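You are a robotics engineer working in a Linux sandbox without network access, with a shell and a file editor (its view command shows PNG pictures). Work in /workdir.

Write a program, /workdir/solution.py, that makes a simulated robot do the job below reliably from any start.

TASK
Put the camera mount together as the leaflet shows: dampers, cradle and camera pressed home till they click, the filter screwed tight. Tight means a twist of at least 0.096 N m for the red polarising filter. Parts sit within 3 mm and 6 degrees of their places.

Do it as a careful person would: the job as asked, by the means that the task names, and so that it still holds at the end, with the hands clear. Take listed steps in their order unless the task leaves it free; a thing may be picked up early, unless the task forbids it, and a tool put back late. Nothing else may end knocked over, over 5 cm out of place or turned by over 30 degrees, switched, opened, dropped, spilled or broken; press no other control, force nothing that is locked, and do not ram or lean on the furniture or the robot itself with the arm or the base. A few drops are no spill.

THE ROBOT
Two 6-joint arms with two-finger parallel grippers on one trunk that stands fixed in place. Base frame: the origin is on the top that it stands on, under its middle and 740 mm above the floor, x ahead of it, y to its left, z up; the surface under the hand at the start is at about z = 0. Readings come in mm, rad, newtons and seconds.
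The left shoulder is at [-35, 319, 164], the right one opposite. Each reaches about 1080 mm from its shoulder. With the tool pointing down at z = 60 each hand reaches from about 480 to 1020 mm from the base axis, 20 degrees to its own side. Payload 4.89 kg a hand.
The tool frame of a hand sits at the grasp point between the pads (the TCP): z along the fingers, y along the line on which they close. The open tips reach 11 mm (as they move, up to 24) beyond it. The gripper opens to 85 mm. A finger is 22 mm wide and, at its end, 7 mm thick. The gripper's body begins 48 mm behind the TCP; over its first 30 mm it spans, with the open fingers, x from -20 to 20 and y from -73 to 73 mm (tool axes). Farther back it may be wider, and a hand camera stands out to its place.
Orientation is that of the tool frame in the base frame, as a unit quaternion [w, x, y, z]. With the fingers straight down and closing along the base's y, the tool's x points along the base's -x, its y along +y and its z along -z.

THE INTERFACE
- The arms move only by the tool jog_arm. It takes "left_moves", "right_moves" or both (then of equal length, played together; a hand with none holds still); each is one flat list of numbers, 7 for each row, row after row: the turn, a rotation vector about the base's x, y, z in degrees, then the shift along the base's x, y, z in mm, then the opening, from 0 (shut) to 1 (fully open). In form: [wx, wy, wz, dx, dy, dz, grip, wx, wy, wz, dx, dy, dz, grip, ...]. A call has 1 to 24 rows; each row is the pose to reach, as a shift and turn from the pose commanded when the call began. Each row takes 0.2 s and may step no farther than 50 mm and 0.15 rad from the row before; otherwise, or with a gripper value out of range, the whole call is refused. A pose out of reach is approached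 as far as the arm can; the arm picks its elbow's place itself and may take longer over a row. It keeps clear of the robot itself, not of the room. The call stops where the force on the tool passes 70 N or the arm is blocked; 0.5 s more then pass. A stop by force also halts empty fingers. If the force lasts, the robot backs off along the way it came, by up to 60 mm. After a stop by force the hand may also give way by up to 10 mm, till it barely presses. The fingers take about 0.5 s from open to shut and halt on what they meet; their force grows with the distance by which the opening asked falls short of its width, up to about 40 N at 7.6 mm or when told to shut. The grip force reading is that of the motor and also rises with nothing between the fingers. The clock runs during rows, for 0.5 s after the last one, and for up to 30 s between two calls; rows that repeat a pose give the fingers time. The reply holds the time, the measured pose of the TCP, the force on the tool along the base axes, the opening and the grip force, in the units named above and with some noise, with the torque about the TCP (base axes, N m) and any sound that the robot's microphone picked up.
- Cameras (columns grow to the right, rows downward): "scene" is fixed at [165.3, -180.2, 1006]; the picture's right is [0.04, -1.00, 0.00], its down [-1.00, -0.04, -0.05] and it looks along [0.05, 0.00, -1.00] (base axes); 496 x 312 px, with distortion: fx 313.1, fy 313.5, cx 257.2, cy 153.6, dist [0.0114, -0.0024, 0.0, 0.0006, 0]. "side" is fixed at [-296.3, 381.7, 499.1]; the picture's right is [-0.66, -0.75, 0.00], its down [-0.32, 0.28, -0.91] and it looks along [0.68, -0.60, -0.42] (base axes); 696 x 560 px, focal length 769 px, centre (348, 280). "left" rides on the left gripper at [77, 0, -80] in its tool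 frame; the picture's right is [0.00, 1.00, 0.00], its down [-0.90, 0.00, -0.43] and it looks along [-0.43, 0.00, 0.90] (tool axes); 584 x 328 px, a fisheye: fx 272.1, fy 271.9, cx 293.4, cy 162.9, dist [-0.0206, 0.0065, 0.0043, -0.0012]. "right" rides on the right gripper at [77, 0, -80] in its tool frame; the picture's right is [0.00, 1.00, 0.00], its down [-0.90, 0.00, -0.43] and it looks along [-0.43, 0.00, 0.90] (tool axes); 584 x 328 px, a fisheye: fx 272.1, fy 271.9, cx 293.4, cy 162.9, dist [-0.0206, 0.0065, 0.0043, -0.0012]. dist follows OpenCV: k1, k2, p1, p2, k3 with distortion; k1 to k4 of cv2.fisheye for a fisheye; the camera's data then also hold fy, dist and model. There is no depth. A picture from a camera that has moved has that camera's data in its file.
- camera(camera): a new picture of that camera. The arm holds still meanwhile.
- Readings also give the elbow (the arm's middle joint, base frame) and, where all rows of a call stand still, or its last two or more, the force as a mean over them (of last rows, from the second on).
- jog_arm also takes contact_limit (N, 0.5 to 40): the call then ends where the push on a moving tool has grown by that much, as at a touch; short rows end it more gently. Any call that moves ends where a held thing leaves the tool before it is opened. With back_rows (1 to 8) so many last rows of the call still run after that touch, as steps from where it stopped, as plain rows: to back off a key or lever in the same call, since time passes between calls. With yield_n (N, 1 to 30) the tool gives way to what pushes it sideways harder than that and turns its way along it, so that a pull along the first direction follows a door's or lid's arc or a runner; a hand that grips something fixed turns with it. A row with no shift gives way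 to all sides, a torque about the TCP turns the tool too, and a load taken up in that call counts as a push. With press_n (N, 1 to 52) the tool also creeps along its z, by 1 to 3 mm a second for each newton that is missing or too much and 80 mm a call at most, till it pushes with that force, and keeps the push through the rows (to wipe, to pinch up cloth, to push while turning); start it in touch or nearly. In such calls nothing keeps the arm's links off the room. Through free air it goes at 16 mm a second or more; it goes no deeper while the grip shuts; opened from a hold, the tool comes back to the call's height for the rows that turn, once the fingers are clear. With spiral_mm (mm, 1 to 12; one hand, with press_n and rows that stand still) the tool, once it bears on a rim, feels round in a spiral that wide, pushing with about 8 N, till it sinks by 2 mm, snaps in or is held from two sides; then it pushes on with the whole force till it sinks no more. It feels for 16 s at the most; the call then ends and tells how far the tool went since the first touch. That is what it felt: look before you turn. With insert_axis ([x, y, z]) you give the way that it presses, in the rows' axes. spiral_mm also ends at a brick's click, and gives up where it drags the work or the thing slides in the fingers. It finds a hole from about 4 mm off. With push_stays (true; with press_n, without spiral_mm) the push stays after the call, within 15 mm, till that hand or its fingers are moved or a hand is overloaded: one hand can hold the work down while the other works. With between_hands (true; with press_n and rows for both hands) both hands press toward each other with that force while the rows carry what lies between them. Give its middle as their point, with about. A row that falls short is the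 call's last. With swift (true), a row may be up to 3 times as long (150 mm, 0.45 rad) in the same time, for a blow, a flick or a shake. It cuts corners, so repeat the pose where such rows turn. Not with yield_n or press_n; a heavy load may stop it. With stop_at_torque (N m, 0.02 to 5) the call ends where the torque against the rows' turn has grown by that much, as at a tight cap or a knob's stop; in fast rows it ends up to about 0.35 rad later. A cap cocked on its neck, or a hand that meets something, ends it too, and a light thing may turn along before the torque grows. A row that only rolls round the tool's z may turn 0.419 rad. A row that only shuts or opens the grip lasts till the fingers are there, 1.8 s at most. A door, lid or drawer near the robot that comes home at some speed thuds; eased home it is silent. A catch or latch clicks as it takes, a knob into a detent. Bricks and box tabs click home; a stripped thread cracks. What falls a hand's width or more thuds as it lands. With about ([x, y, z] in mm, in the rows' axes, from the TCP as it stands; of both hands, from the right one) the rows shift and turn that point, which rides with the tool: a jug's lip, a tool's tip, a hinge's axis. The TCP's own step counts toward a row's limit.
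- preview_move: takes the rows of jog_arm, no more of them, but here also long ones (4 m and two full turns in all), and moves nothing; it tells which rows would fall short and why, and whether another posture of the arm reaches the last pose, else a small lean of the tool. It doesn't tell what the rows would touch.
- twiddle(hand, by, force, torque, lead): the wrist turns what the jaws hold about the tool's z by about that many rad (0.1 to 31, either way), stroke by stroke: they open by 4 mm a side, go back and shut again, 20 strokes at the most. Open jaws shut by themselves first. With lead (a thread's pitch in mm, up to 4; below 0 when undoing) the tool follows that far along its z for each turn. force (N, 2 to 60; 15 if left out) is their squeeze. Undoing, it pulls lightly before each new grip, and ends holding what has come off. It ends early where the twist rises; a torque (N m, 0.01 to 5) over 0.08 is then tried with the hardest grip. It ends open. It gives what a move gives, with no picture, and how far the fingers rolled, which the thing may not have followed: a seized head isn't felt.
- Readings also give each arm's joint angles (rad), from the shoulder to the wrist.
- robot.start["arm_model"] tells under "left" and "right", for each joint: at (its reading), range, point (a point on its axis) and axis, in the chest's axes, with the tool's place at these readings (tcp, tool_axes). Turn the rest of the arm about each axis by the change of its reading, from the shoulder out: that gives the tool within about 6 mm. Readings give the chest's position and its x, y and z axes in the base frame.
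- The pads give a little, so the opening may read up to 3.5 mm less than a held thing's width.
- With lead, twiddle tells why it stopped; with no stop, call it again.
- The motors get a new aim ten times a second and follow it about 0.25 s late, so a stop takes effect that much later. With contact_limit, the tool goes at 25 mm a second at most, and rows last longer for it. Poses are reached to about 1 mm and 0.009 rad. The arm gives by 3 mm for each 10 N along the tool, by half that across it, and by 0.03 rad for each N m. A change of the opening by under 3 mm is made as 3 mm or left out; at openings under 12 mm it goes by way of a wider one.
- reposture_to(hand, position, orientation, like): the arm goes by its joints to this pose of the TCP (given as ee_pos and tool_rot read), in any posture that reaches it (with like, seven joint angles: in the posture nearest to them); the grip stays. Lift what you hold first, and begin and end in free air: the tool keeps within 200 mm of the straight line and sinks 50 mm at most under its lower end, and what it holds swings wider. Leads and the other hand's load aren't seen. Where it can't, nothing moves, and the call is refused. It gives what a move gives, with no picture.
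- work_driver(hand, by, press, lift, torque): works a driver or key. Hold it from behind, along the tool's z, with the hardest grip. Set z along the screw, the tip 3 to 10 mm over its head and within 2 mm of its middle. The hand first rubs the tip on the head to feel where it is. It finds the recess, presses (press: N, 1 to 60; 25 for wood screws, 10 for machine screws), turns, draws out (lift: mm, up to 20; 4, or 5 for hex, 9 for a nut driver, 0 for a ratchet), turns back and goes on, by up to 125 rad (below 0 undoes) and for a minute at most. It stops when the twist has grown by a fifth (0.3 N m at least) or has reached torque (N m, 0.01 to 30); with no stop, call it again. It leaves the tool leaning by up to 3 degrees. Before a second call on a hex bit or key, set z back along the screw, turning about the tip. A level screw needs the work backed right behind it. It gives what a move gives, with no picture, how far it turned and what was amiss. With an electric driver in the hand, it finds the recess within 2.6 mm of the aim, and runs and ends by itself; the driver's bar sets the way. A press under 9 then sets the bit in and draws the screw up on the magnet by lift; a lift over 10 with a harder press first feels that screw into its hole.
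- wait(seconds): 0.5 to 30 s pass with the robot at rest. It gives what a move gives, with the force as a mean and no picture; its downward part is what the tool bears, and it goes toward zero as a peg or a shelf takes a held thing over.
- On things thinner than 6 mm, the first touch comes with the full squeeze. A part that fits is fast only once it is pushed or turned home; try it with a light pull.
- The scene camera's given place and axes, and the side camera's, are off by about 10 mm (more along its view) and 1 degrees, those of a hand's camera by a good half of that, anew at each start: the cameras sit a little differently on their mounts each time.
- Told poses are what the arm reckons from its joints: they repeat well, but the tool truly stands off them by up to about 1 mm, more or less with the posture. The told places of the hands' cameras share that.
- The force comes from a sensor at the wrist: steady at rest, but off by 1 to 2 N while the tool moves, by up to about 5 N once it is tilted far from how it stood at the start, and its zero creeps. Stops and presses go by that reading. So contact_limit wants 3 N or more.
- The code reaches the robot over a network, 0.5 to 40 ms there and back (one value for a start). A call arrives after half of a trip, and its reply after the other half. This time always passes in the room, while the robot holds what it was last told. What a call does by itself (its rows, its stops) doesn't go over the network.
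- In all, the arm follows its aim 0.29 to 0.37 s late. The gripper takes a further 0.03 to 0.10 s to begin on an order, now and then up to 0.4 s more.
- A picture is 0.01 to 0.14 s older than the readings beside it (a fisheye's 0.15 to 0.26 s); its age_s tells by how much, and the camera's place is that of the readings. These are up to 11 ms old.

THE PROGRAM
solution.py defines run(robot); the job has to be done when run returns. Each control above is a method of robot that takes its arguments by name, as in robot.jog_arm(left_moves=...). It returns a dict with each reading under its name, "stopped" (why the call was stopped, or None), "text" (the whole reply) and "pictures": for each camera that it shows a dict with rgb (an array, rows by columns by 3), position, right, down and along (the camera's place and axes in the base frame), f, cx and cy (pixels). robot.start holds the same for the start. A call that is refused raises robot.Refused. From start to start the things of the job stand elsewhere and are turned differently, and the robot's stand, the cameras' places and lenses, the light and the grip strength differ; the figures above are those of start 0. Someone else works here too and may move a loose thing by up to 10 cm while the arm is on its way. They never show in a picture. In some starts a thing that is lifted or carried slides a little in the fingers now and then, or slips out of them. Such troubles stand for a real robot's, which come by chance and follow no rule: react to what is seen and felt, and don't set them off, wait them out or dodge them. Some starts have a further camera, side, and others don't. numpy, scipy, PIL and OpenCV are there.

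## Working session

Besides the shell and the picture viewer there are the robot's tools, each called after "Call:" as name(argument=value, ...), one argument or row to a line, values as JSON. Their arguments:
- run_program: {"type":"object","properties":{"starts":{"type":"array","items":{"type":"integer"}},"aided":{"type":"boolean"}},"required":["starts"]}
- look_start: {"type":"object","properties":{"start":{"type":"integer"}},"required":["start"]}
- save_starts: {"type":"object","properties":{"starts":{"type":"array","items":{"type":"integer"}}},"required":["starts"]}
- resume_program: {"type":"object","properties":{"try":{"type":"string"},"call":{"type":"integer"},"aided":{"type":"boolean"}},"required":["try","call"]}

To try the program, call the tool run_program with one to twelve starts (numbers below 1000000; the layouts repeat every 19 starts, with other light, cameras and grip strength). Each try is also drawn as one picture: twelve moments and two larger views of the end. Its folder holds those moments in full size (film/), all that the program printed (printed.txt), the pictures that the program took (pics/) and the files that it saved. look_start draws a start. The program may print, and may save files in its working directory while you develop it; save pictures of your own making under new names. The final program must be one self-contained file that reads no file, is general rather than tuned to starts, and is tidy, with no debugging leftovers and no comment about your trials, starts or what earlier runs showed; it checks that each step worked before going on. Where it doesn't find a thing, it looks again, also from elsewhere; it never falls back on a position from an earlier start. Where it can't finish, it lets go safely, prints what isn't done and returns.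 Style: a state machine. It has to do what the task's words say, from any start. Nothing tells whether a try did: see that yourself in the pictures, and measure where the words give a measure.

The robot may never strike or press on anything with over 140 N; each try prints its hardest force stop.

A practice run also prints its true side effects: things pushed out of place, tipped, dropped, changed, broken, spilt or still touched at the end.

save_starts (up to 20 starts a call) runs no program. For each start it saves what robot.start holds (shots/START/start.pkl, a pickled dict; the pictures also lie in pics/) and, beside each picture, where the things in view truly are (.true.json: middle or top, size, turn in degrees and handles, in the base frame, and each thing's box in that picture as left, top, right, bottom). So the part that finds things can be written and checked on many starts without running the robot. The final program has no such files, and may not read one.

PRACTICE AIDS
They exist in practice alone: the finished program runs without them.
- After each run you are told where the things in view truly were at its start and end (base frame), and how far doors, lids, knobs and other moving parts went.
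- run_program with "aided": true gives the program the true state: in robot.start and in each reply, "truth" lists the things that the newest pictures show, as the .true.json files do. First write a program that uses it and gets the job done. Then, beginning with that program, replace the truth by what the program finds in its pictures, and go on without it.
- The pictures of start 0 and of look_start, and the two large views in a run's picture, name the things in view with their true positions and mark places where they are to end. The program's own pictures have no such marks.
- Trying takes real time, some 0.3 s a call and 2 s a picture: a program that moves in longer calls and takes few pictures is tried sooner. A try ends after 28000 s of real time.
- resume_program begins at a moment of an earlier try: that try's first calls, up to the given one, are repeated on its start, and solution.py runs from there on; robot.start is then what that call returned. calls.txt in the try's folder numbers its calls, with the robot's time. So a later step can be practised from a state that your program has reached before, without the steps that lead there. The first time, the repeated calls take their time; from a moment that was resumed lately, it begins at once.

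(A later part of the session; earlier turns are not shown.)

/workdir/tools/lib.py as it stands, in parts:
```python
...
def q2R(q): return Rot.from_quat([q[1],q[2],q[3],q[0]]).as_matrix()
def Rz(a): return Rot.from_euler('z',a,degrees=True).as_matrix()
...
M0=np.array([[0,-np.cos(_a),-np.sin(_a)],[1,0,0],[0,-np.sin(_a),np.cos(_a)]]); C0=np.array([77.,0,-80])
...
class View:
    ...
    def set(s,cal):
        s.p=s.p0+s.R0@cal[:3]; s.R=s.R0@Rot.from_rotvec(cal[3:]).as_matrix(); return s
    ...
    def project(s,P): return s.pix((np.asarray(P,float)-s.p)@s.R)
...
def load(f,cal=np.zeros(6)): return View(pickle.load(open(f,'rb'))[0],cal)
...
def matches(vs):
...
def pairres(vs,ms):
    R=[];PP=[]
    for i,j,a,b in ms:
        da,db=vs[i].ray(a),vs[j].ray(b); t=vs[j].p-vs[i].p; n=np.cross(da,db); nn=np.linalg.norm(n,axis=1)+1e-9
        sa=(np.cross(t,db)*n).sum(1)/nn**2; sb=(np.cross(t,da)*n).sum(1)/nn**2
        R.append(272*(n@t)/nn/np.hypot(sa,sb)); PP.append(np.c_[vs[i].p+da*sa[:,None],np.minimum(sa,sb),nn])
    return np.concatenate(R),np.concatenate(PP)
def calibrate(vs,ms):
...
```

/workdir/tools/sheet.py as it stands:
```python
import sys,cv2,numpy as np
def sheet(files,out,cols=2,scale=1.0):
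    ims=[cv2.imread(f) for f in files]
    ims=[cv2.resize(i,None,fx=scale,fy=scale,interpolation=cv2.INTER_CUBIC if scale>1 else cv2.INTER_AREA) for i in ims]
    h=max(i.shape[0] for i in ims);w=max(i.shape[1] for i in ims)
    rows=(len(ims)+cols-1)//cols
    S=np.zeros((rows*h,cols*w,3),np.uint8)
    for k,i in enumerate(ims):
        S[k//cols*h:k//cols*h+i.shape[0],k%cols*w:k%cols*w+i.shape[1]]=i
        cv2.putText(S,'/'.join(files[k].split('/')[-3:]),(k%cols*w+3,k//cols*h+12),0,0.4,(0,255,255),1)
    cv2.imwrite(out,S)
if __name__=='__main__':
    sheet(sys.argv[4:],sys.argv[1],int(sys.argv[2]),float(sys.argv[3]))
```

Call:
run_program(
  starts=[0,1,3,7,9,10,12,14,15,17,18,25],
  aided=true,
)

```text
start 0: the program ran to its end; ended at 110 s after 56 calls; force stops 0; side effects: none; picture: runs/005_start0/film.png
truly, at the start (base frame, mm): mount plate middle [251.0, -387.0, 8.0], turned -174.0 degrees; blue rubber damper middle [438.0, 35.0, 8.0], turned 82.0 degrees; blue rubber damper middle [411.0, -29.0, 8.0], turned 68.0 degrees; blue rubber damper middle [434.0, -301.0, 8.0], turned -149.0 degrees; blue rubber damper middle [203.0, 89.0, 8.0], turned 166.0 degrees; orange camera cradle middle [200.0, -185.0, 7.0], turned 169.0 degrees; white survey camera middle [371.0, -215.0, 23.0], turned -87.0 degrees; red polarising filter middle [384.0, -111.0, 6.0], turned -37.0 degrees; camera mount leaflet middle [632.0, -170.0, 133.0], turned -90.0 degrees; scrap tray middle [368.0, 150.0, 12.0], turned 0.0 degrees
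truly, at the end (base frame, mm): mount plate middle [251.0, -387.0, 8.0], turned -174.0 degrees; blue rubber damper middle [438.0, 35.0, 8.0], turned 82.0 degrees; blue rubber damper middle [411.0, -29.0, 8.0], turned 68.0 degrees; blue rubber damper middle [434.0, -301.0, 8.0], turned -149.0 degrees; blue rubber damper middle [203.0, 89.0, 8.0], turned 166.0 degrees; orange camera cradle middle [200.0, -185.0, 7.0], turned 169.0 degrees; white survey camera middle [371.0, -215.0, 23.0], turned -87.0 degrees; red polarising filter middle [384.0, -111.0, 6.0], turned -37.0 degrees; camera mount leaflet middle [632.0, -170.0, 133.0], turned -90.0 degrees; scrap tray middle [368.0, 150.0, 12.0], turned 0.0 degrees
v 24.4 [295.4, -169.9, 328.1] [-0.175, 0.0, 0.985, 0.003] F [-0.3, 0.0, 0.7] M [-0.01, -0.08, 0.0] gap 85.1 0.1 None
v 31.1 [332.1, -92.7, 321.2] [0.036, 0.573, 0.818, 0.026] F [0.4, -0.1, 1.3] M [0.01, 0.09, 0.01] gap 85.1 0.0 None
v 39.0 [290.4, -181.3, 317.0] [-0.046, 0.967, 0.172, 0.18] F [1.4, -0.5, 0.6] M [0.05, 0.22, 0.06] gap 85.1 0.1 None
v 58.3 [334.2, -216.9, 315.2] [0.006, -0.57, 0.818, -0.07] F [0.4, 0.5, 0.4] M [-0.06, 0.06, 0.0] gap 85.1 0.2 None
v 64.6 [295.6, -170.1, 205.0] [0.239, 0.0, 0.971, -0.001] F [0.7, -0.7, 1.1] M [0.11, 0.18, 0.07] gap 85.1 0.0 None
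v 70.5 [381.8, -156.6, 170.3] [-0.023, 0.341, 0.938, -0.058] F [-0.6, 0.3, 0.5] M [-0.05, -0.09, 0.05] gap 85.1 0.0 None

start 1: the program ran to its end; ended at 107 s after 49 calls; force stops 0; side effects: none; picture: runs/005_start1/film.png
truly, at the start (base frame, mm): mount plate middle [341.0, -248.0, 8.0], turned -54.0 degrees; blue rubber damper middle [362.0, -354.0, 8.0], turned 122.0 degrees; blue rubber damper middle [136.0, -222.0, 8.0], turned -32.0 degrees; blue rubber damper middle [314.0, -139.0, 8.0], turned -80.0 degrees; blue rubber damper middle [255.0, -13.0, 8.0], turned -157.0 degrees; orange camera cradle middle [428.0, -75.0, 7.0], turned 168.0 degrees; white survey camera middle [230.0, -161.0, 23.0], turned 8.0 degrees; red polarising filter middle [477.0, -359.0, 6.0], turned 145.0 degrees; camera mount leaflet middle [624.0, -154.0, 133.0], turned -89.0 degrees; scrap tray middle [368.0, 150.0, 12.0], turned 0.0 degrees
truly, at the end (base frame, mm): mount plate middle [391.0, -278.0, 8.0], turned -52.0 degrees; blue rubber damper middle [362.0, -354.0, 8.0], turned 122.0 degrees; blue rubber damper middle [136.0, -222.0, 8.0], turned -32.0 degrees; blue rubber damper middle [314.0, -139.0, 8.0], turned -80.0 degrees; blue rubber damper middle [255.0, -13.0, 8.0], turned -157.0 degrees; orange camera cradle middle [428.0, -75.0, 7.0], turned 168.0 degrees; white survey camera middle [230.0, -161.0, 23.0], turned 8.0 degrees; red polarising filter middle [477.0, -359.0, 6.0], turned 145.0 degrees; scrap tray middle [368.0, 150.0, 12.0], turned 0.0 degrees; camera mount leaflet middle [624.0, -154.0, 133.0], turned -89.0 degrees
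v 25.6 [295.4, -169.6, 328.4] [-0.175, 0.001, 0.984, 0.0] F [0.2, -0.8, 0.4] M [0.11, 0.0, -0.04] gap 85.0 0.0 None
v 32.4 [333.7, -91.9, 322.5] [0.033, 0.573, 0.819, 0.027] F [-0.4, 0.3, 0.1] M [-0.05, -0.04, 0.0] gap 85.0 0.2 None
v 40.5 [289.3, -182.1, 317.2] [-0.046, 0.968, 0.168, 0.181] F [-0.2, 1.5, 0.4] M [-0.19, 0.03, -0.04] gap 85.0 0.0 None
v 60.0 [334.0, -217.3, 314.9] [0.006, -0.571, 0.818, -0.073] F [-0.2, 1.1, 0.1] M [-0.16, -0.04, 0.0] gap 85.0 0.1 None
v 66.6 [295.9, -170.0, 205.1] [0.238, 0.001, 0.971, -0.002] F [-0.4, 1.8, 0.4] M [-0.21, -0.01, -0.1] gap 85.0 0.1 None
v 72.6 [382.6, -157.2, 169.3] [-0.024, 0.34, 0.938, -0.057] F [-0.3, 0.2, 0.4] M [-0.04, -0.06, 0.0] gap 85.0 0.0 None

start 3: the program ran to its end; ended at 115 s after 56 calls; force stops 0; side effects: none; picture: runs/005_start3/film.png
truly, at the start (base frame, mm): mount plate middle [226.0, -191.0, 8.0], turned 123.0 degrees; blue rubber damper middle [325.0, -219.0, 8.0], turned -91.0 degrees; blue rubber damper middle [202.0, -64.0, 8.0], turned -62.0 degrees; blue rubber damper middle [104.0, -38.0, 8.0], turned 153.0 degrees; blue rubber damper middle [380.0, 0.0, 8.0], turned -25.0 degrees; orange camera cradle middle [359.0, -103.0, 7.0], turned -164.0 degrees; white survey camera middle [255.0, -385.0, 23.0], turned 39.0 degrees; red polarising filter middle [385.0, -268.0, 6.0], turned 168.0 degrees; camera mount leaflet middle [631.0, -136.0, 133.0], turned -91.0 degrees; scrap tray middle [368.0, 150.0, 12.0], turned 0.0 degrees; yellow spinner cone middle [338.0, 350.0, 116.0], turned -90.0 degrees; knurled propeller nut middle [338.0, 350.0, 96.0], turned -90.0 degrees; blue clamp washer middle [338.0, 350.0, 85.0], turned -90.0 degrees; new propeller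 middle [338.0, 350.0, 76.0], turned -90.0 degrees; thruster leaflet middle [632.0, 350.0, 133.0], turned -90.0 degrees
truly, at the end (base frame, mm): mount plate middle [226.0, -191.0, 8.0], turned 123.0 degrees; blue rubber damper middle [325.0, -219.0, 8.0], turned -91.0 degrees; blue rubber damper middle [202.0, -64.0, 8.0], turned -62.0 degrees; blue rubber damper middle [104.0, -38.0, 8.0], turned 153.0 degrees; blue rubber damper middle [380.0, 0.0, 8.0], turned -25.0 degrees; orange camera cradle middle [359.0, -103.0, 7.0], turned -164.0 degrees; white survey camera middle [255.0, -385.0, 23.0], turned 39.0 degrees; red polarising filter middle [385.0, -268.0, 6.0], turned 168.0 degrees; camera mount leaflet middle [631.0, -136.0, 133.0], turned -91.0 degrees; scrap tray middle [368.0, 150.0, 12.0], turned 0.0 degrees
v 25.9 [295.4, -169.9, 328.4] [-0.176, 0.001, 0.984, 0.001] F [0.1, 0.9, -0.3] M [-0.11, 0.03, 0.03] gap 85.2 0.0 None
v 32.7 [333.0, -91.6, 322.5] [0.037, 0.575, 0.817, 0.026] F [-0.5, 0.7, 0.1] M [-0.12, -0.1, -0.02] gap 85.2 0.1 None
v 40.8 [289.8, -182.2, 316.9] [-0.044, 0.968, 0.166, 0.184] F [1.0, 0.2, -0.1] M [-0.01, 0.11, 0.02] gap 85.2 0.1 None
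v 60.5 [334.5, -217.1, 315.0] [0.003, -0.569, 0.819, -0.073] F [0.1, 0.1, 0.0] M [-0.03, 0.0, 0.02] gap 85.2 0.1 None
v 66.9 [295.7, -169.5, 204.9] [0.243, -0.001, 0.97, 0.0] F [0.0, -0.6, -0.8] M [0.08, -0.08, 0.07] gap 85.2 0.0 None
v 72.9 [382.0, -157.2, 169.9] [-0.022, 0.341, 0.938, -0.059] F [-0.2, 0.6, 0.1] M [-0.08, -0.05, 0.01] gap 85.2 0.1 None

start 7: the program ran to its end; ended at 130 s after 63 calls; force stops 0; side effects: none; picture: runs/005_start7/film.png
truly, at the start (base frame, mm): mount plate middle [181.0, -79.0, 8.0], turned -59.0 degrees; blue rubber damper middle [418.0, -251.0, 8.0], turned 138.0 degrees; blue rubber damper middle [270.0, -256.0, 8.0], turned -155.0 degrees; blue rubber damper middle [353.0, -364.0, 8.0], turned -173.0 degrees; blue rubber damper middle [452.0, -199.0, 8.0], turned -153.0 degrees; orange camera cradle middle [401.0, -2.0, 7.0], turned 60.0 degrees; white survey camera middle [344.0, -272.0, 23.0], turned -118.0 degrees; red polarising filter middle [328.0, -110.0, 6.0], turned 60.0 degrees; camera mount leaflet middle [632.0, -170.0, 133.0], turned -90.0 degrees; scrap tray middle [368.0, 150.0, 12.0], turned 0.0 degrees; ring binder middle [40.0, -730.0, 450.0], turned -180.0 degrees
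truly, at the end (base frame, mm): mount plate middle [181.0, -79.0, 8.0], turned -59.0 degrees; blue rubber damper middle [418.0, -251.0, 8.0], turned 138.0 degrees; blue rubber damper middle [270.0, -256.0, 8.0], turned -155.0 degrees; blue rubber damper middle [353.0, -364.0, 8.0], turned -173.0 degrees; blue rubber damper middle [452.0, -199.0, 8.0], turned -153.0 degrees; orange camera cradle middle [401.0, -2.0, 7.0], turned 60.0 degrees; white survey camera middle [344.0, -272.0, 23.0], turned -118.0 degrees; red polarising filter middle [328.0, -110.0, 6.0], turned 60.0 degrees; scrap tray middle [368.0, 150.0, 12.0], turned 0.0 degrees; camera mount leaflet middle [632.0, -170.0, 133.0], turned -90.0 degrees
v 24.8 [294.8, -170.5, 327.5] [-0.175, 0.003, 0.984, 0.001] F [-0.8, 0.5, -0.1] M [-0.05, -0.1, 0.01] gap 85.3 0.0 None
v 31.6 [333.4, -91.3, 322.9] [0.031, 0.575, 0.817, 0.025] F [-0.3, 0.5, -0.8] M [-0.06, -0.04, 0.0] gap 85.3 0.0 None
v 39.7 [289.4, -182.4, 317.8] [-0.044, 0.968, 0.167, 0.184] F [0.6, 0.5, -0.7] M [-0.03, 0.07, 0.0] gap 85.3 0.1 None
v 59.4 [333.7, -217.1, 315.8] [0.003, -0.569, 0.819, -0.072] F [0.2, 0.6, -0.3] M [-0.12, 0.04, 0.0] gap 85.3 0.1 None
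v 65.8 [295.4, -169.6, 204.7] [0.239, -0.001, 0.971, -0.001] F [1.3, -0.7, -1.1] M [0.1, 0.11, 0.08] gap 85.3 0.0 None
v 71.9 [382.2, -156.3, 170.2] [-0.026, 0.344, 0.937, -0.057] F [-1.1, 0.4, -0.9] M [-0.08, -0.14, 0.02] gap 85.3 0.0 None

start 9: the program ran to its end; ended at 130 s after 63 calls; force stops 0; side effects: none; picture: runs/005_start9/film.png
truly, at the start (base frame, mm): mount plate middle [351.0, -2.0, 8.0], turned -95.0 degrees; blue rubber damper middle [285.0, -243.0, 8.0], turned 180.0 degrees; blue rubber damper middle [335.0, -104.0, 8.0], turned 108.0 degrees; blue rubber damper middle [229.0, -219.0, 8.0], turned -114.0 degrees; blue rubber damper middle [256.0, -155.0, 8.0], turned 135.0 degrees; orange camera cradle middle [190.0, -51.0, 7.0], turned -177.0 degrees; white survey camera middle [305.0, -362.0, 23.0], turned 45.0 degrees; red polarising filter middle [202.0, -159.0, 6.0], turned 7.0 degrees; camera mount leaflet middle [532.0, -170.0, 133.0], turned -90.0 degrees; scrap tray middle [268.0, 150.0, 12.0], turned 0.0 degrees; thruster leaflet middle [532.0, 350.0, 133.0], turned -90.0 degrees
truly, at the end (base frame, mm): mount plate middle [351.0, -2.0, 8.0], turned -95.0 degrees; blue rubber damper middle [285.0, -243.0, 8.0], turned 180.0 degrees; blue rubber damper middle [335.0, -104.0, 8.0], turned 108.0 degrees; blue rubber damper middle [229.0, -219.0, 8.0], turned -114.0 degrees; blue rubber damper middle [256.0, -155.0, 8.0], turned 135.0 degrees; orange camera cradle middle [190.0, -51.0, 7.0], turned -177.0 degrees; white survey camera middle [305.0, -362.0, 23.0], turned 45.0 degrees; red polarising filter middle [202.0, -159.0, 6.0], turned 7.0 degrees; camera mount leaflet middle [532.0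, -170.0, 133.0], turned -90.0 degrees; scrap tray middle [268.0, 150.0, 12.0], turned 0.0 degrees
v 24.8 [294.9, -170.1, 328.5] [-0.174, 0.0, 0.985, 0.001] F [0.2, 0.2, 0.4] M [0.02, -0.05, 0.01] gap 85.2 0.1 None
v 31.6 [332.9, -91.9, 322.7] [0.032, 0.574, 0.818, 0.025] F [0.3, -0.1, 1.3] M [0.0, 0.04, 0.0] gap 85.2 0.1 None
v 39.6 [289.7, -181.8, 317.4] [-0.045, 0.968, 0.169, 0.181] F [0.4, 0.0, 0.9] M [-0.02, 0.15, 0.01] gap 85.2 0.1 None
v 59.3 [333.5, -216.6, 314.6] [0.004, -0.57, 0.819, -0.07] F [0.1, 0.0, 0.9] M [-0.01, 0.04, 0.0] gap 85.2 0.1 None
v 65.8 [295.9, -169.7, 204.6] [0.239, 0.0, 0.971, -0.002] F [0.6, -0.5, 1.0] M [0.05, 0.18, 0.06] gap 85.2 0.0 None
v 71.8 [382.4, -156.6, 169.9] [-0.026, 0.34, 0.938, -0.056] F [0.2, -0.5, 0.6] M [0.07, -0.01, -0.02] gap 85.2 0.0 None

start 10: the program ran to its end; ended at 134 s after 65 calls; force stops 0; side effects: none; picture: runs/005_start10/film.png
truly, at the start (base frame, mm): mount plate middle [361.0, -113.0, 8.0], turned 126.0 degrees; blue rubber damper middle [363.0, 25.0, 8.0], turned -86.0 degrees; blue rubber damper middle [156.0, 8.0, 8.0], turned 129.0 degrees; blue rubber damper middle [487.0, -306.0, 8.0], turned -176.0 degrees; blue rubber damper middle [419.0, 21.0, 8.0], turned 22.0 degrees; orange camera cradle middle [374.0, -366.0, 7.0], turned -114.0 degrees; white survey camera middle [174.0, -64.0, 23.0], turned 84.0 degrees; red polarising filter middle [194.0, -237.0, 6.0], turned 64.0 degrees; camera mount leaflet middle [633.0, -161.0, 133.0], turned -90.0 degrees; thruster leaflet middle [632.0, 350.0, 133.0], turned -90.0 degrees; scrap tray middle [368.0, 150.0, 12.0], turned 0.0 degrees; yellow spinner cone middle [338.0, 350.0, 116.0], turned -90.0 degrees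; knurled propeller nut middle [338.0, 350.0, 96.0], turned -90.0 degrees; blue clamp washer middle [338.0, 350.0, 85.0], turned -90.0 degrees; new propeller middle [338.0, 350.0, 76.0], turned -90.0 degrees
truly, at the end (base frame, mm): mount plate middle [361.0, -113.0, 8.0], turned 126.0 degrees; blue rubber damper middle [363.0, 25.0, 8.0], turned -86.0 degrees; blue rubber damper middle [156.0, 8.0, 8.0], turned 129.0 degrees; blue rubber damper middle [487.0, -306.0, 8.0], turned -176.0 degrees; blue rubber damper middle [419.0, 21.0, 8.0], turned 22.0 degrees; orange camera cradle middle [374.0, -366.0, 7.0], turned -114.0 degrees; white survey camera middle [174.0, -64.0, 23.0], turned 84.0 degrees; red polarising filter middle [194.0, -237.0, 6.0], turned 64.0 degrees; camera mount leaflet middle [633.0, -161.0, 133.0], turned -90.0 degrees; scrap tray middle [368.0, 150.0, 12.0], turned 0.0 degrees
v 25.2 [294.6, -169.8, 328.2] [-0.174, 0.0, 0.985, 0.003] F [0.8, -0.2, 0.6] M [0.02, 0.06, -0.01] gap 85.1 0.1 None
v 32.1 [333.1, -91.8, 322.2] [0.034, 0.573, 0.819, 0.023] F [-0.3, 0.1, 0.2] M [-0.01, -0.04, -0.01] gap 85.1 0.1 None
v 40.2 [289.3, -182.4, 317.5] [-0.042, 0.967, 0.171, 0.185] F [-0.5, 1.0, 0.2] M [-0.09, -0.03, -0.05] gap 85.1 0.0 None
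v 59.8 [334.2, -216.6, 315.2] [0.004, -0.572, 0.818, -0.068] F [-0.3, 0.8, 0.1] M [-0.12, -0.07, 0.0] gap 85.1 0.1 None
v 66.2 [296.0, -170.3, 205.2] [0.238, -0.001, 0.971, 0.002] F [-0.5, 0.9, 0.4] M [-0.1, -0.04, -0.06] gap 85.1 0.1 None
v 72.4 [382.6, -156.7, 170.0] [-0.022, 0.344, 0.937, -0.059] F [0.0, 0.3, 0.2] M [-0.07, -0.03, 0.0] gap 85.1 0.1 None

start 12: the program ran to its end; ended at 106 s after 49 calls; force stops 0; side effects: none; picture: runs/005_start12/film.png
truly, at the start (base frame, mm): mount plate middle [346.0, -107.0, 8.0], turned 178.0 degrees; blue rubber damper middle [56.0, -264.0, 8.0], turned 24.0 degrees; blue rubber damper middle [57.0, -127.0, 8.0], turned -146.0 degrees; blue rubber damper middle [170.0, -277.0, 8.0], turned -155.0 degrees; blue rubber damper middle [286.0, -176.0, 8.0], turned -117.0 degrees; orange camera cradle middle [162.0, -153.0, 7.0], turned -35.0 degrees; white survey camera middle [249.0, -310.0, 23.0], turned 157.0 degrees; red polarising filter middle [225.0, -385.0, 6.0], turned -128.0 degrees; camera mount leaflet middle [524.0, -179.0, 133.0], turned -90.0 degrees; scrap tray middle [268.0, 150.0, 12.0], turned 0.0 degrees; ring binder middle [-60.0, -730.0, 450.0], turned -180.0 degrees
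truly, at the end (base frame, mm): mount plate middle [346.0, -107.0, 8.0], turned 178.0 degrees; blue rubber damper middle [56.0, -264.0, 8.0], turned 24.0 degrees; blue rubber damper middle [57.0, -127.0, 8.0], turned -146.0 degrees; blue rubber damper middle [170.0, -277.0, 8.0], turned -155.0 degrees; blue rubber damper middle [286.0, -176.0, 8.0], turned -117.0 degrees; orange camera cradle middle [162.0, -153.0, 7.0], turned -35.0 degrees; white survey camera middle [249.0, -310.0, 23.0], turned 157.0 degrees; red polarising filter middle [225.0, -385.0, 6.0], turned -128.0 degrees; scrap tray middle [268.0, 150.0, 12.0], turned 0.0 degrees; camera mount leaflet middle [524.0, -179.0, 133.0], turned -90.0 degrees
v 26.0 [295.3, -170.3, 328.7] [-0.174, 0.002, 0.985, 0.0] F [0.1, 0.2, 1.7] M [-0.01, -0.08, 0.03] gap 85.2 0.0 None
v 32.9 [332.8, -92.0, 321.8] [0.031, 0.573, 0.819, 0.026] F [-0.3, -0.5, -0.4] M [0.07, -0.06, 0.01] gap 85.2 0.0 None
v 41.1 [289.8, -183.1, 317.4] [-0.044, 0.968, 0.17, 0.182] F [-0.2, 0.4, -1.6] M [-0.03, -0.07, -0.03] gap 85.2 0.1 None
v 60.7 [334.3, -216.9, 315.2] [0.005, -0.569, 0.819, -0.074] F [-0.4, -0.3, -0.3] M [0.04, -0.07, 0.01] gap 85.2 0.1 None
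v 67.2 [295.0, -170.1, 204.4] [0.24, -0.001, 0.971, -0.001] F [-1.0, -0.2, -1.4] M [0.03, -0.2, 0.0] gap 85.2 0.1 None
v 73.3 [381.9, -156.8, 169.8] [-0.024, 0.343, 0.937, -0.057] F [0.1, 0.3, 0.4] M [-0.02, 0.0, 0.0] gap 85.2 0.1 None

start 14: the program ran to its end; ended at 112 s after 56 calls; force stops 0; side effects: none; picture: runs/005_start14/film.png
truly, at the start (base frame, mm): mount plate middle [264.0, -327.0, 8.0], turned 121.0 degrees; blue rubber damper middle [324.0, -228.0, 8.0], turned 54.0 degrees; blue rubber damper middle [196.0, -11.0, 8.0], turned -90.0 degrees; blue rubber damper middle [234.0, -176.0, 8.0], turned -81.0 degrees; blue rubber damper middle [279.0, 12.0, 8.0], turned 112.0 degrees; orange camera cradle middle [310.0, -93.0, 7.0], turned -159.0 degrees; white survey camera middle [125.0, -179.0, 23.0], turned 6.0 degrees; red polarising filter middle [382.0, -203.0, 6.0], turned -109.0 degrees; camera mount leaflet middle [533.0, -237.0, 133.0], turned -87.0 degrees; scrap tray middle [318.0, 100.0, 12.0], turned 0.0 degrees; thruster leaflet middle [582.0, 300.0, 133.0], turned -90.0 degrees; yellow spinner cone middle [288.0, 300.0, 116.0], turned -90.0 degrees; knurled propeller nut middle [288.0, 300.0, 96.0], turned -90.0 degrees; blue clamp washer middle [288.0, 300.0, 85.0], turned -90.0 degrees; new propeller middle [288.0, 300.0, 76.0], turned -90.0 degrees
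truly, at the end (base frame, mm): mount plate middle [264.0, -327.0, 8.0], turned 121.0 degrees; blue rubber damper middle [324.0, -228.0, 8.0], turned 54.0 degrees; blue rubber damper middle [196.0, -11.0, 8.0], turned -90.0 degrees; blue rubber damper middle [234.0, -176.0, 8.0], turned -81.0 degrees; blue rubber damper middle [279.0, 12.0, 8.0], turned 112.0 degrees; orange camera cradle middle [310.0, -93.0, 7.0], turned -159.0 degrees; white survey camera middle [125.0, -179.0, 23.0], turned 6.0 degrees; red polarising filter middle [382.0, -203.0, 6.0], turned -109.0 degrees; camera mount leaflet middle [533.0, -237.0, 133.0], turned -87.0 degrees; scrap tray middle [318.0, 100.0, 12.0], turned 0.0 degrees
v 24.4 [295.5, -169.8, 328.4] [-0.175, 0.0, 0.984, -0.003] F [0.4, 0.5, -0.7] M [-0.08, 0.1, 0.01] gap 85.1 0.1 None
v 31.1 [333.2, -91.9, 321.8] [0.032, 0.571, 0.82, 0.027] F [-0.2, -0.3, -0.3] M [0.05, -0.04, 0.0] gap 85.1 0.1 None
v 39.0 [289.7, -181.7, 317.7] [-0.043, 0.968, 0.168, 0.182] F [0.6, -0.4, 0.6] M [0.04, 0.13, 0.02] gap 85.1 0.1 None
v 58.4 [333.9, -216.9, 315.1] [0.004, -0.571, 0.818, -0.071] F [0.0, 0.3, 0.3] M [-0.04, 0.01, 0.0] gap 85.1 0.1 None
v 64.6 [295.7, -170.6, 205.5] [0.24, 0.0, 0.971, 0.001] F [0.2, -1.3, 1.3] M [0.16, 0.14, 0.1] gap 85.1 0.1 None
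v 70.5 [382.7, -157.2, 170.6] [-0.027, 0.342, 0.938, -0.058] F [-0.3, 0.2, -0.5] M [-0.05, -0.03, -0.01] gap 85.1 0.0 None

start 15: the program ran to its end; ended at 117 s after 56 calls; force stops 0; side effects: none; picture: runs/005_start15/film.png
truly, at the start (base frame, mm): mount plate middle [247.0, -423.0, 8.0], turned -167.0 degrees; blue rubber damper middle [363.0, -243.0, 8.0], turned -81.0 degrees; blue rubber damper middle [264.0, -176.0, 8.0], turned 173.0 degrees; blue rubber damper middle [104.0, -284.0, 8.0], turned -54.0 degrees; blue rubber damper middle [217.0, 66.0, 8.0], turned 79.0 degrees; orange camera cradle middle [297.0, 7.0, 7.0], turned 171.0 degrees; white survey camera middle [183.0, -168.0, 23.0], turned -136.0 degrees; red polarising filter middle [200.0, -63.0, 6.0], turned 12.0 degrees; camera mount leaflet middle [532.0, -170.0, 133.0], turned -90.0 degrees; thruster leaflet middle [532.0, 350.0, 133.0], turned -90.0 degrees
truly, at the end (base frame, mm): mount plate middle [247.0, -423.0, 8.0], turned -167.0 degrees; blue rubber damper middle [363.0, -243.0, 8.0], turned -81.0 degrees; blue rubber damper middle [264.0, -176.0, 8.0], turned 173.0 degrees; blue rubber damper middle [104.0, -284.0, 8.0], turned -54.0 degrees; blue rubber damper middle [217.0, 66.0, 8.0], turned 79.0 degrees; orange camera cradle middle [297.0, 7.0, 7.0], turned 171.0 degrees; white survey camera middle [183.0, -168.0, 23.0], turned -136.0 degrees; red polarising filter middle [200.0, -63.0, 6.0], turned 12.0 degrees; scrap tray middle [268.0, 150.0, 12.0], turned 0.0 degrees; camera mount leaflet middle [532.0, -170.0, 133.0], turned -90.0 degrees; yellow spinner cone middle [238.0, 350.0, 116.0], turned -90.0 degrees; knurled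 propeller nut middle [238.0, 350.0, 96.0], turned -90.0 degrees; new propeller middle [238.0, 350.0, 76.0], turned -90.0 degrees
v 25.2 [294.4, -170.4, 328.7] [-0.173, 0.001, 0.985, 0.002] F [1.1, -0.4, 0.6] M [0.07, 0.13, -0.03] gap 85.2 0.0 None
v 32.1 [333.2, -91.9, 322.1] [0.032, 0.573, 0.819, 0.028] F [-0.5, -0.7, 0.1] M [0.08, -0.07, 0.01] gap 85.2 0.1 None
v 40.3 [289.8, -182.4, 317.0] [-0.043, 0.968, 0.167, 0.184] F [-1.6, -0.7, 0.6] M [0.05, -0.16, 0.0] gap 85.2 0.0 None
v 60.1 [334.0, -216.8, 314.9] [0.004, -0.569, 0.819, -0.073] F [-0.6, 0.1, -0.1] M [-0.04, -0.07, 0.0] gap 85.2 0.0 None
v 66.6 [295.5, -170.2, 205.1] [0.238, 0.0, 0.971, -0.001] F [-0.9, -1.1, 0.5] M [0.09, -0.08, 0.09] gap 85.2 0.1 None
v 72.6 [382.1, -156.7, 170.3] [-0.026, 0.341, 0.938, -0.057] F [0.2, -0.9, 0.3] M [0.12, 0.02, -0.02] gap 85.2 0.1 None

start 17: the program ran to its end; ended at 115 s after 56 calls; force stops 0; side effects: none; picture: runs/005_start17/film.png
truly, at the start (base frame, mm): mount plate middle [291.0, -232.0, 8.0], turned -174.0 degrees; blue rubber damper middle [206.0, -139.0, 8.0], turned -130.0 degrees; blue rubber damper middle [239.0, -70.0, 8.0], turned 85.0 degrees; blue rubber damper middle [280.0, -89.0, 8.0], turned 102.0 degrees; blue rubber damper middle [267.0, -153.0, 8.0], turned -85.0 degrees; orange camera cradle middle [430.0, -4.0, 7.0], turned -171.0 degrees; white survey camera middle [291.0, -343.0, 23.0], turned -92.0 degrees; red polarising filter middle [418.0, -157.0, 6.0], turned -176.0 degrees; scrap tray middle [368.0, 100.0, 12.0], turned 0.0 degrees; camera mount leaflet middle [582.0, -282.0, 133.0], turned -99.0 degrees; yellow spinner cone middle [338.0, 300.0, 116.0], turned -90.0 degrees; knurled propeller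 nut middle [338.0, 300.0, 96.0], turned -90.0 degrees; blue clamp washer middle [338.0, 300.0, 85.0], turned -90.0 degrees; new propeller middle [338.0, 300.0, 76.0], turned -90.0 degrees
truly, at the end (base frame, mm): mount plate middle [235.0, -234.0, 8.0], turned -173.0 degrees; blue rubber damper middle [206.0, -139.0, 8.0], turned -130.0 degrees; blue rubber damper middle [239.0, -70.0, 8.0], turned 85.0 degrees; blue rubber damper middle [280.0, -89.0, 8.0], turned 102.0 degrees; blue rubber damper middle [267.0, -153.0, 8.0], turned -85.0 degrees; orange camera cradle middle [430.0, -4.0, 7.0], turned -171.0 degrees; white survey camera middle [291.0, -343.0, 23.0], turned -92.0 degrees; red polarising filter middle [418.0, -157.0, 6.0], turned -176.0 degrees; camera mount leaflet middle [582.0, -282.0, 133.0], turned -99.0 degrees; scrap tray middle [368.0, 100.0, 12.0], turned 0.0 degrees
v 24.4 [294.6, -169.8, 329.5] [-0.176, -0.002, 0.984, 0.0] F [0.1, -0.5, -0.2] M [0.03, 0.0, -0.02] gap 85.2 0.0 None
v 31.2 [332.8, -91.4, 322.5] [0.037, 0.572, 0.819, 0.025] F [-0.7, -0.2, -0.6] M [0.03, -0.1, 0.01] gap 85.2 0.1 None
v 39.1 [289.4, -182.7, 317.9] [-0.046, 0.968, 0.169, 0.181] F [0.2, 0.9, 0.1] M [-0.06, 0.09, -0.04] gap 85.2 0.0 None
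v 58.6 [333.9, -217.3, 315.2] [0.01, -0.569, 0.819, -0.072] F [-0.1, -0.3, -0.5] M [0.02, 0.02, 0.02] gap 85.2 0.0 None
v 64.9 [295.4, -170.5, 205.2] [0.241, -0.002, 0.97, -0.003] F [0.0, -0.8, 0.1] M [0.14, 0.06, 0.06] gap 85.2 0.0 None
v 70.9 [381.9, -156.6, 169.3] [-0.026, 0.341, 0.938, -0.057] F [0.1, -0.6, 0.0] M [0.07, 0.02, -0.02] gap 85.2 0.1 None

start 18: the program ran to its end; ended at 108 s after 49 calls; force stops 0; side effects: none; picture: runs/005_start18/film.png
truly, at the start (base frame, mm): mount plate middle [358.0, -479.0, 8.0], turned -178.0 degrees; blue rubber damper middle [197.0, -382.0, 8.0], turned -8.0 degrees; blue rubber damper middle [379.0, -215.0, 8.0], turned 95.0 degrees; blue rubber damper middle [324.0, -219.0, 8.0], turned -84.0 degrees; blue rubber damper middle [339.0, -152.0, 8.0], turned 101.0 degrees; orange camera cradle middle [349.0, -361.0, 7.0], turned -9.0 degrees; white survey camera middle [174.0, -146.0, 23.0], turned 63.0 degrees; red polarising filter middle [452.0, -198.0, 6.0], turned 97.0 degrees; scrap tray middle [368.0, 50.0, 12.0], turned 0.0 degrees; yellow spinner cone middle [338.0, 250.0, 116.0], turned -90.0 degrees; knurled propeller nut middle [338.0, 250.0, 96.0], turned -90.0 degrees; blue clamp washer middle [338.0, 250.0, 85.0], turned -90.0 degrees; new propeller middle [338.0, 250.0, 76.0], turned -90.0 degrees; thruster leaflet middle [632.0, 250.0, 133.0], turned -90.0 degrees; camera mount leaflet middle [630.0, -290.0, 133.0], turned -91.0 degrees
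truly, at the end (base frame, mm): mount plate middle [358.0, -479.0, 8.0], turned -178.0 degrees; blue rubber damper middle [197.0, -382.0, 8.0], turned -8.0 degrees; blue rubber damper middle [379.0, -215.0, 8.0], turned 95.0 degrees; blue rubber damper middle [324.0, -219.0, 8.0], turned -84.0 degrees; blue rubber damper middle [339.0, -152.0, 8.0], turned 101.0 degrees; orange camera cradle middle [349.0, -361.0, 7.0], turned -9.0 degrees; white survey camera middle [174.0, -146.0, 23.0], turned 63.0 degrees; red polarising filter middle [452.0, -198.0, 6.0], turned 97.0 degrees; scrap tray middle [368.0, 50.0, 12.0], turned 0.0 degrees; new propeller middle [338.0, 250.0, 76.0], turned -90.0 degrees
v 25.3 [295.1, -170.6, 328.7] [-0.175, 0.002, 0.985, -0.002] F [0.1, 1.4, -0.2] M [-0.23, 0.02, 0.05] gap 85.1 0.1 None
v 32.1 [332.6, -91.9, 322.6] [0.035, 0.573, 0.818, 0.027] F [0.3, -0.4, 0.2] M [0.04, 0.03, 0.01] gap 85.1 0.1 None
v 40.2 [289.6, -182.1, 317.7] [-0.044, 0.968, 0.168, 0.182] F [0.4, -0.7, -0.2] M [0.11, 0.03, 0.07] gap 85.1 0.0 None
v 59.9 [334.3, -217.0, 314.9] [0.004, -0.572, 0.817, -0.07] F [0.0, 0.3, 0.4] M [-0.05, 0.0, 0.0] gap 85.1 0.0 None
v 66.5 [294.9, -170.1, 205.4] [0.242, 0.003, 0.97, -0.003] F [0.6, -1.9, 0.3] M [0.21, 0.06, 0.14] gap 85.1 0.0 None
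v 72.6 [382.7, -156.9, 170.3] [-0.028, 0.34, 0.938, -0.058] F [0.3, 0.3, 0.4] M [-0.07, 0.0, 0.0] gap 85.1 0.0 None

start 25: the program ran to its end; ended at 103 s after 49 calls; force stops 0; side effects: none; picture: runs/005_start25/film.png
truly, at the start (base frame, mm): mount plate middle [255.0, -205.0, 8.0], turned -46.0 degrees; blue rubber damper middle [364.0, -269.0, 8.0], turned 80.0 degrees; blue rubber damper middle [267.0, -41.0, 8.0], turned -116.0 degrees; blue rubber damper middle [173.0, -47.0, 8.0], turned 155.0 degrees; blue rubber damper middle [298.0, -100.0, 8.0], turned 103.0 degrees; orange camera cradle middle [75.0, -214.0, 7.0], turned -133.0 degrees; white survey camera middle [275.0, -436.0, 23.0], turned 24.0 degrees; red polarising filter middle [282.0, -336.0, 6.0], turned 128.0 degrees; camera mount leaflet middle [526.0, -220.0, 133.0], turned -90.0 degrees; scrap tray middle [268.0, 150.0, 12.0], turned 0.0 degrees
truly, at the end (base frame, mm): mount plate middle [255.0, -205.0, 8.0], turned -46.0 degrees; blue rubber damper middle [364.0, -269.0, 8.0], turned 80.0 degrees; blue rubber damper middle [267.0, -41.0, 8.0], turned -116.0 degrees; blue rubber damper middle [173.0, -47.0, 8.0], turned 155.0 degrees; blue rubber damper middle [298.0, -100.0, 8.0], turned 103.0 degrees; orange camera cradle middle [75.0, -214.0, 7.0], turned -133.0 degrees; white survey camera middle [275.0, -436.0, 23.0], turned 24.0 degrees; red polarising filter middle [282.0, -336.0, 6.0], turned 128.0 degrees; camera mount leaflet middle [526.0, -220.0, 133.0], turned -90.0 degrees
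v 24.5 [295.5, -170.3, 329.2] [-0.174, -0.001, 0.985, 0.0] F [0.6, 1.0, 0.5] M [-0.16, 0.04, 0.02] gap 85.1 0.2 None
v 31.3 [332.5, -92.5, 321.7] [0.034, 0.576, 0.817, 0.024] F [0.6, 0.4, 0.4] M [-0.06, 0.09, 0.0] gap 85.1 0.0 None
v 39.5 [289.4, -181.8, 316.9] [-0.042, 0.968, 0.167, 0.184] F [0.1, -0.3, -0.2] M [0.06, 0.01, 0.03] gap 85.1 0.0 None
v 59.2 [334.2, -216.9, 314.7] [0.005, -0.568, 0.82, -0.071] F [0.1, 0.4, 0.0] M [-0.04, 0.0, -0.02] gap 85.1 0.0 None
v 65.6 [295.1, -170.5, 204.6] [0.239, -0.001, 0.971, 0.003] F [-0.6, -0.3, 0.2] M [0.04, -0.07, 0.04] gap 85.1 0.1 None
v 71.6 [382.1, -157.3, 169.5] [-0.022, 0.342, 0.938, -0.058] F [0.0, 0.6, 0.2] M [-0.08, -0.01, -0.01] gap 85.1 0.0 None
```

```bash
cd /workdir; python3 tools/sheet.py v/a.png 3 1 runs/005_start9/cal?.png; python3 - <<'E'
import sys,glob,time; sys.path.insert(0,'tools')
from lib import *
np.set_printoptions(precision=2,suppress=True,linewidth=200)
cals={}
for d in sorted(glob.glob('runs/005_*')):
    fs=sorted(glob.glob(d+'/cal?.pkl'))
    t=time.time(); vs=[load(f) for f in fs]; ms=matches(vs); cal,n,r,sd=calibrate(vs,ms); cals[d]=cal
    k=np.array([1,1,1,1e3,1e3,1e3]); print(d[9:].ljust(8),cal*k,n,round(r,2),sd*k,round(time.time()-t,1))
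    # poses from ee readings
    for v,f in zip(vs,fs):
        s=pickle.load(open(f,'rb'))[1]; R=q2R(s['left_tool_rot']); v.R0=R@M0; v.p0=s['left_ee_pos']+R@C0
    cal,n,r,sd=calibrate(vs,ms); print('     ee ',cal*k,n,round(r,2))
pickle.dump(cals,open('v/cals.pkl','wb'))
E
```

```text
start0   [ 3.59  1.75 -4.25 -0.81  4.22  8.74] 269 0.29 [0.17 0.29 0.39 0.6  0.37 0.63] 0.9
     ee  [ 3.45  1.45 -4.83 -1.84  4.05  5.15] 269 0.27
start1   [-6.91 -1.63  9.79 -3.18 19.24  8.78] 280 0.33 [0.2  0.28 0.38 0.61 0.47 0.64] 0.8
     ee  [-7.24 -0.8  11.   -2.35 20.6   7.87] 282 0.35
start10  [ -0.37  -5.01 -10.22  -4.03  -5.15   7.28] 279 0.24 [0.15 0.21 0.3  0.45 0.31 0.54] 0.6
     ee  [ -0.24  -4.37 -10.2   -4.46  -6.18   7.18] 277 0.27
start12  [ 2.96  3.01 15.13  6.6  10.55 -2.51] 559 0.33 [0.15 0.19 0.26 0.45 0.38 0.57] 0.7
     ee  [ 2.64  2.32 17.59  3.57 11.6  -4.94] 561 0.34
start14  [ 5.08 -2.18  9.07  5.03  6.94  9.26] 563 0.28 [0.12 0.18 0.19 0.42 0.28 0.42] 0.9
     ee  [ 4.91 -1.76  9.16  5.56  7.33 11.4 ] 562 0.3
start15  [-5.57  1.36 -0.83 -7.74  4.8  -2.22] 702 0.28 [0.09 0.15 0.21 0.35 0.23 0.45] 0.9
     ee  [-5.72  1.68 -1.09 -8.07  5.23 -0.92] 703 0.29
start17  [ 2.8   4.48  7.41 -4.49  8.35  1.3 ] 563 0.27 [0.14 0.18 0.22 0.38 0.32 0.41] 0.8
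     ee  [ 2.89  4.47  8.06 -5.81  7.92  3.73] 563 0.29
start18  [ 3.53  2.59 -5.56  1.07  6.39  3.87] 436 0.27 [0.14 0.22 0.28 0.44 0.29 0.45] 0.7
     ee  [ 3.43  3.02 -5.61  0.17  6.89  3.11] 436 0.28
start25  [  4.24   0.91   8.81  -3.86  -5.67 -11.59] 684 0.26 [0.1  0.14 0.18 0.32 0.23 0.42] 0.8
     ee  [  4.42   1.23   9.28  -5.78  -6.47 -12.69] 684 0.3
start3   [ 5.15 -0.43  5.79  8.21 -0.23  9.4 ] 253 0.29 [0.2  0.3  0.31 0.66 0.46 0.62] 0.8
     ee  [ 4.91 -0.49  5.65  6.36  0.67  9.1 ] 254 0.25
start7   [ 0.65  0.49 -2.51  2.93 10.07  8.75] 251 0.23 [0.17 0.23 0.27 0.47 0.37 0.45] 0.7
     ee  [ 1.12  0.75 -0.87  1.48  9.6   7.25] 248 0.28
start9   [  0.51  -0.46  -4.7   -2.1  -12.29   4.35] 649 0.25 [0.1  0.14 0.18 0.31 0.24 0.4 ] 0.7
     ee  [  0.6   -0.79  -4.03  -4.72 -12.5    4.65] 649 0.31
```

View /workdir/v/a.png

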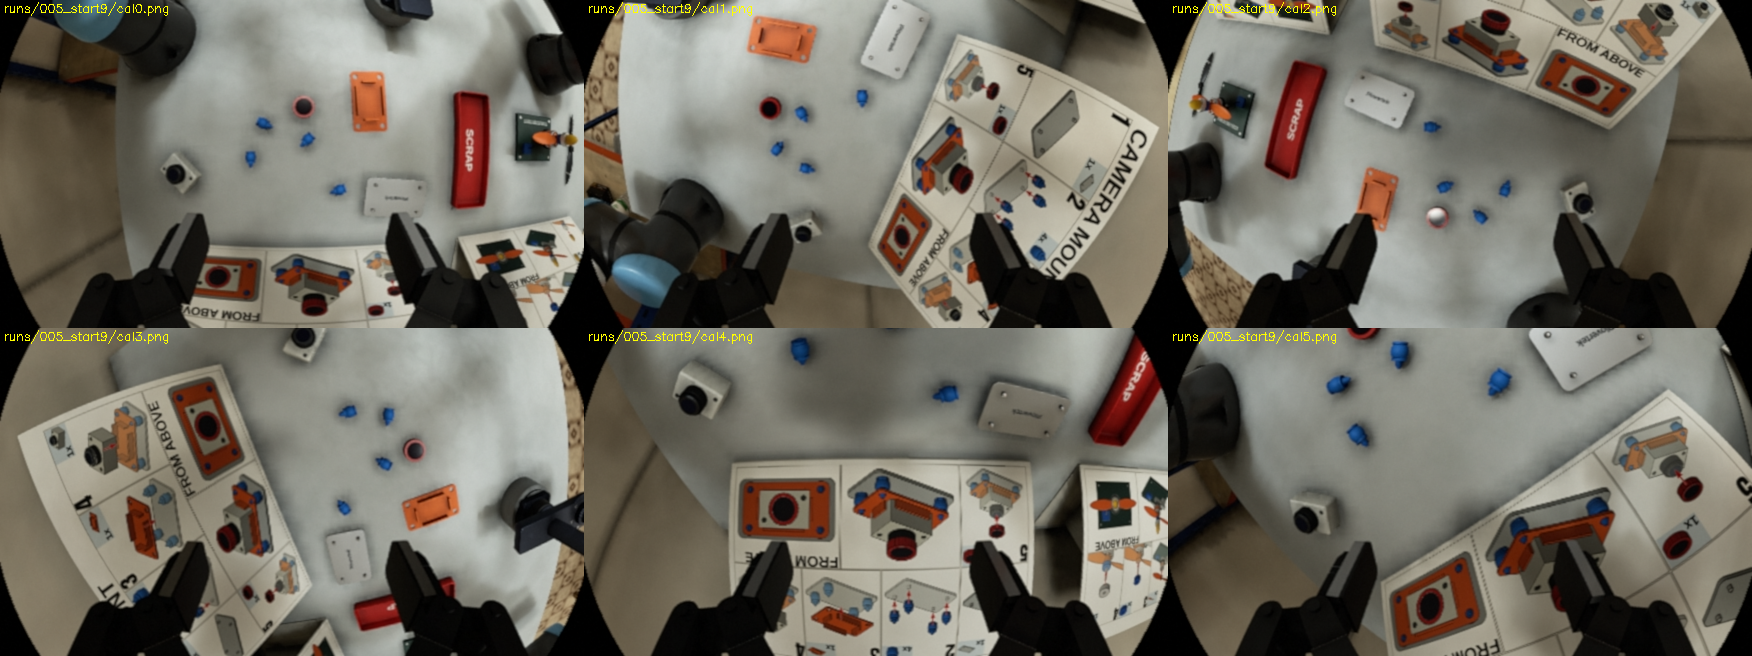

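```bash
cd /workdir; python3 - <<'E'
import sys,glob,time; sys.path.insert(0,'tools')
from lib import *
np.set_printoptions(precision=2,suppress=True,linewidth=200)
cals=pickle.load(open('v/cals.pkl','rb'))
rows=[]
for d,cal in cals.items():
    vs=[load(f,cal) for f in sorted(glob.glob(d+'/cal?.pkl'))]
    img=np.median([v.rgb for v in vs],0).astype(np.float32); img=np.mean([v.rgb for v in vs],0).astype(np.float32)
    v=vs[0]; v.R0=M0; v.p0=C0; v.set(cal)
    t=[]
    for sg in(-1,1):
        Y,Z=np.meshgrid(sg*42.55+np.arange(-14,14,0.2),np.arange(22,-12,-0.2)); uv=v.project(np.stack([0*Y+11,Y,Z],-1)).astype(np.float32)
        im=cv2.remap(img,uv[...,0],uv[...,1],cv2.INTER_CUBIC); im=np.clip((np.clip(im,0,255)/160)**0.7*255,0,255).astype(np.uint8)
        for P in ([11,42.55,10.7],[-11,42.55,10.7],[11,49.55,10.7],[-11,42.55,0],[11,42.55,0]):
            P=np.array(P)*[1,sg,1]; q=v.p+(P-v.p)*(11-v.p[0])/(P[0]-v.p[0]); cv2.circle(im,(int(round((q[1]-sg*42.55+14)/0.2)),int(round((22-q[2])/0.2))),1,(255,0,0),-1)
        t.append(im)
    rows.append(np.hstack(t))
S=np.vstack([np.hstack(rows[i:i+4]) for i in range(0,12,4)])
cv2.imwrite('v/a.png',cv2.resize(S,None,fx=1.5,fy=1.5)[...,::-1])
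# leaflet plane
for d,cal in cals.items():
    vs=[load(f,cal) for f in sorted(glob.glob(d+'/cal?.pkl'))]; ms=matches(vs); r,P=pairres(vs,ms)
    ok=(abs(r)<0.7)&(P[:,4]>0.2)&(P[:,3]>50); P=P[ok,:3]
    T=[t for t in json.load(open(d+'/truth.json')) if t['name']=='camera mount leaflet'][0]
    Q=(P-T['centre']*np.array([1,1,0]))@Rz(T['yaw']+90); Q=Q[(abs(Q[:,1])<210)&(Q[:,0]>-100)&(Q[:,0]<100)&(Q[:,2]>15)]
    ok=np.ones(len(Q),bool)
    for g in (20,6,3):
        A=np.c_[np.ones(len(Q)),Q[:,1:]]; c=np.linalg.lstsq(A[ok],Q[ok,0],rcond=None)[0]; ok=abs(A@c-Q[:,0])<g
    print(d[9:],len(Q),ok.sum(),c*[1,100,100],np.std((A@c-Q[:,0])[ok]).round(2),Q[ok].min(0),Q[ok].max(0))
E
```

```text
start0 133 119 [-99.34   0.6   57.59] 1.21 [ -91.96 -207.01   16.03] [  5.12 185.89 182.81]
start1 145 121 [-101.55    0.06   58.52] 1.18 [ -94.05 -207.42   15.12] [  6.13 176.77 182.83]
start10 120 110 [-98.16  -0.85  57.07] 1.06 [ -87.33 -194.26   18.54] [  6.17 191.93 182.04]
start12 348 318 [-100.38    0.35   57.62] 1.15 [ -92.15 -193.89   16.81] [ 14.72 194.17 201.18]
start14 370 343 [-98.79   0.13  57.4 ] 1.23 [ -89.72 -198.97   17.2 ] [  7.05 194.71 184.02]
start15 485 463 [-100.99   -0.38   58.27] 1.21 [ -92.24 -193.25   17.03] [ 16.91 190.87 201.02]
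start17 336 300 [-98.57   0.82  56.83] 1.36 [ -91.35 -172.53   15.4 ] [  2.4  196.23 176.06]
start18 206 188 [-98.5   -0.94  57.1 ] 1.16 [ -91.45 -183.21   15.11] [ -3.42 196.04 167.02]
start25 442 409 [-98.98   0.34  57.72] 1.16 [ -91.02 -185.91   15.01] [ 16.26 197.21 199.2 ]
start3 101 83 [-99.64   0.85  56.78] 1.16 [ -91.59 -204.76   17.04] [ 12.93 174.44 197.05]
start7 139 128 [-99.38  -0.42  57.31] 1.14 [ -89.65 -164.37   15.27] [ -0.27 173.69 172.47]
start9 417 397 [-100.78    0.05   57.94] 1.08 [ -92.9  -197.94   15.31] [ 17.21 194.77 202.53]
```

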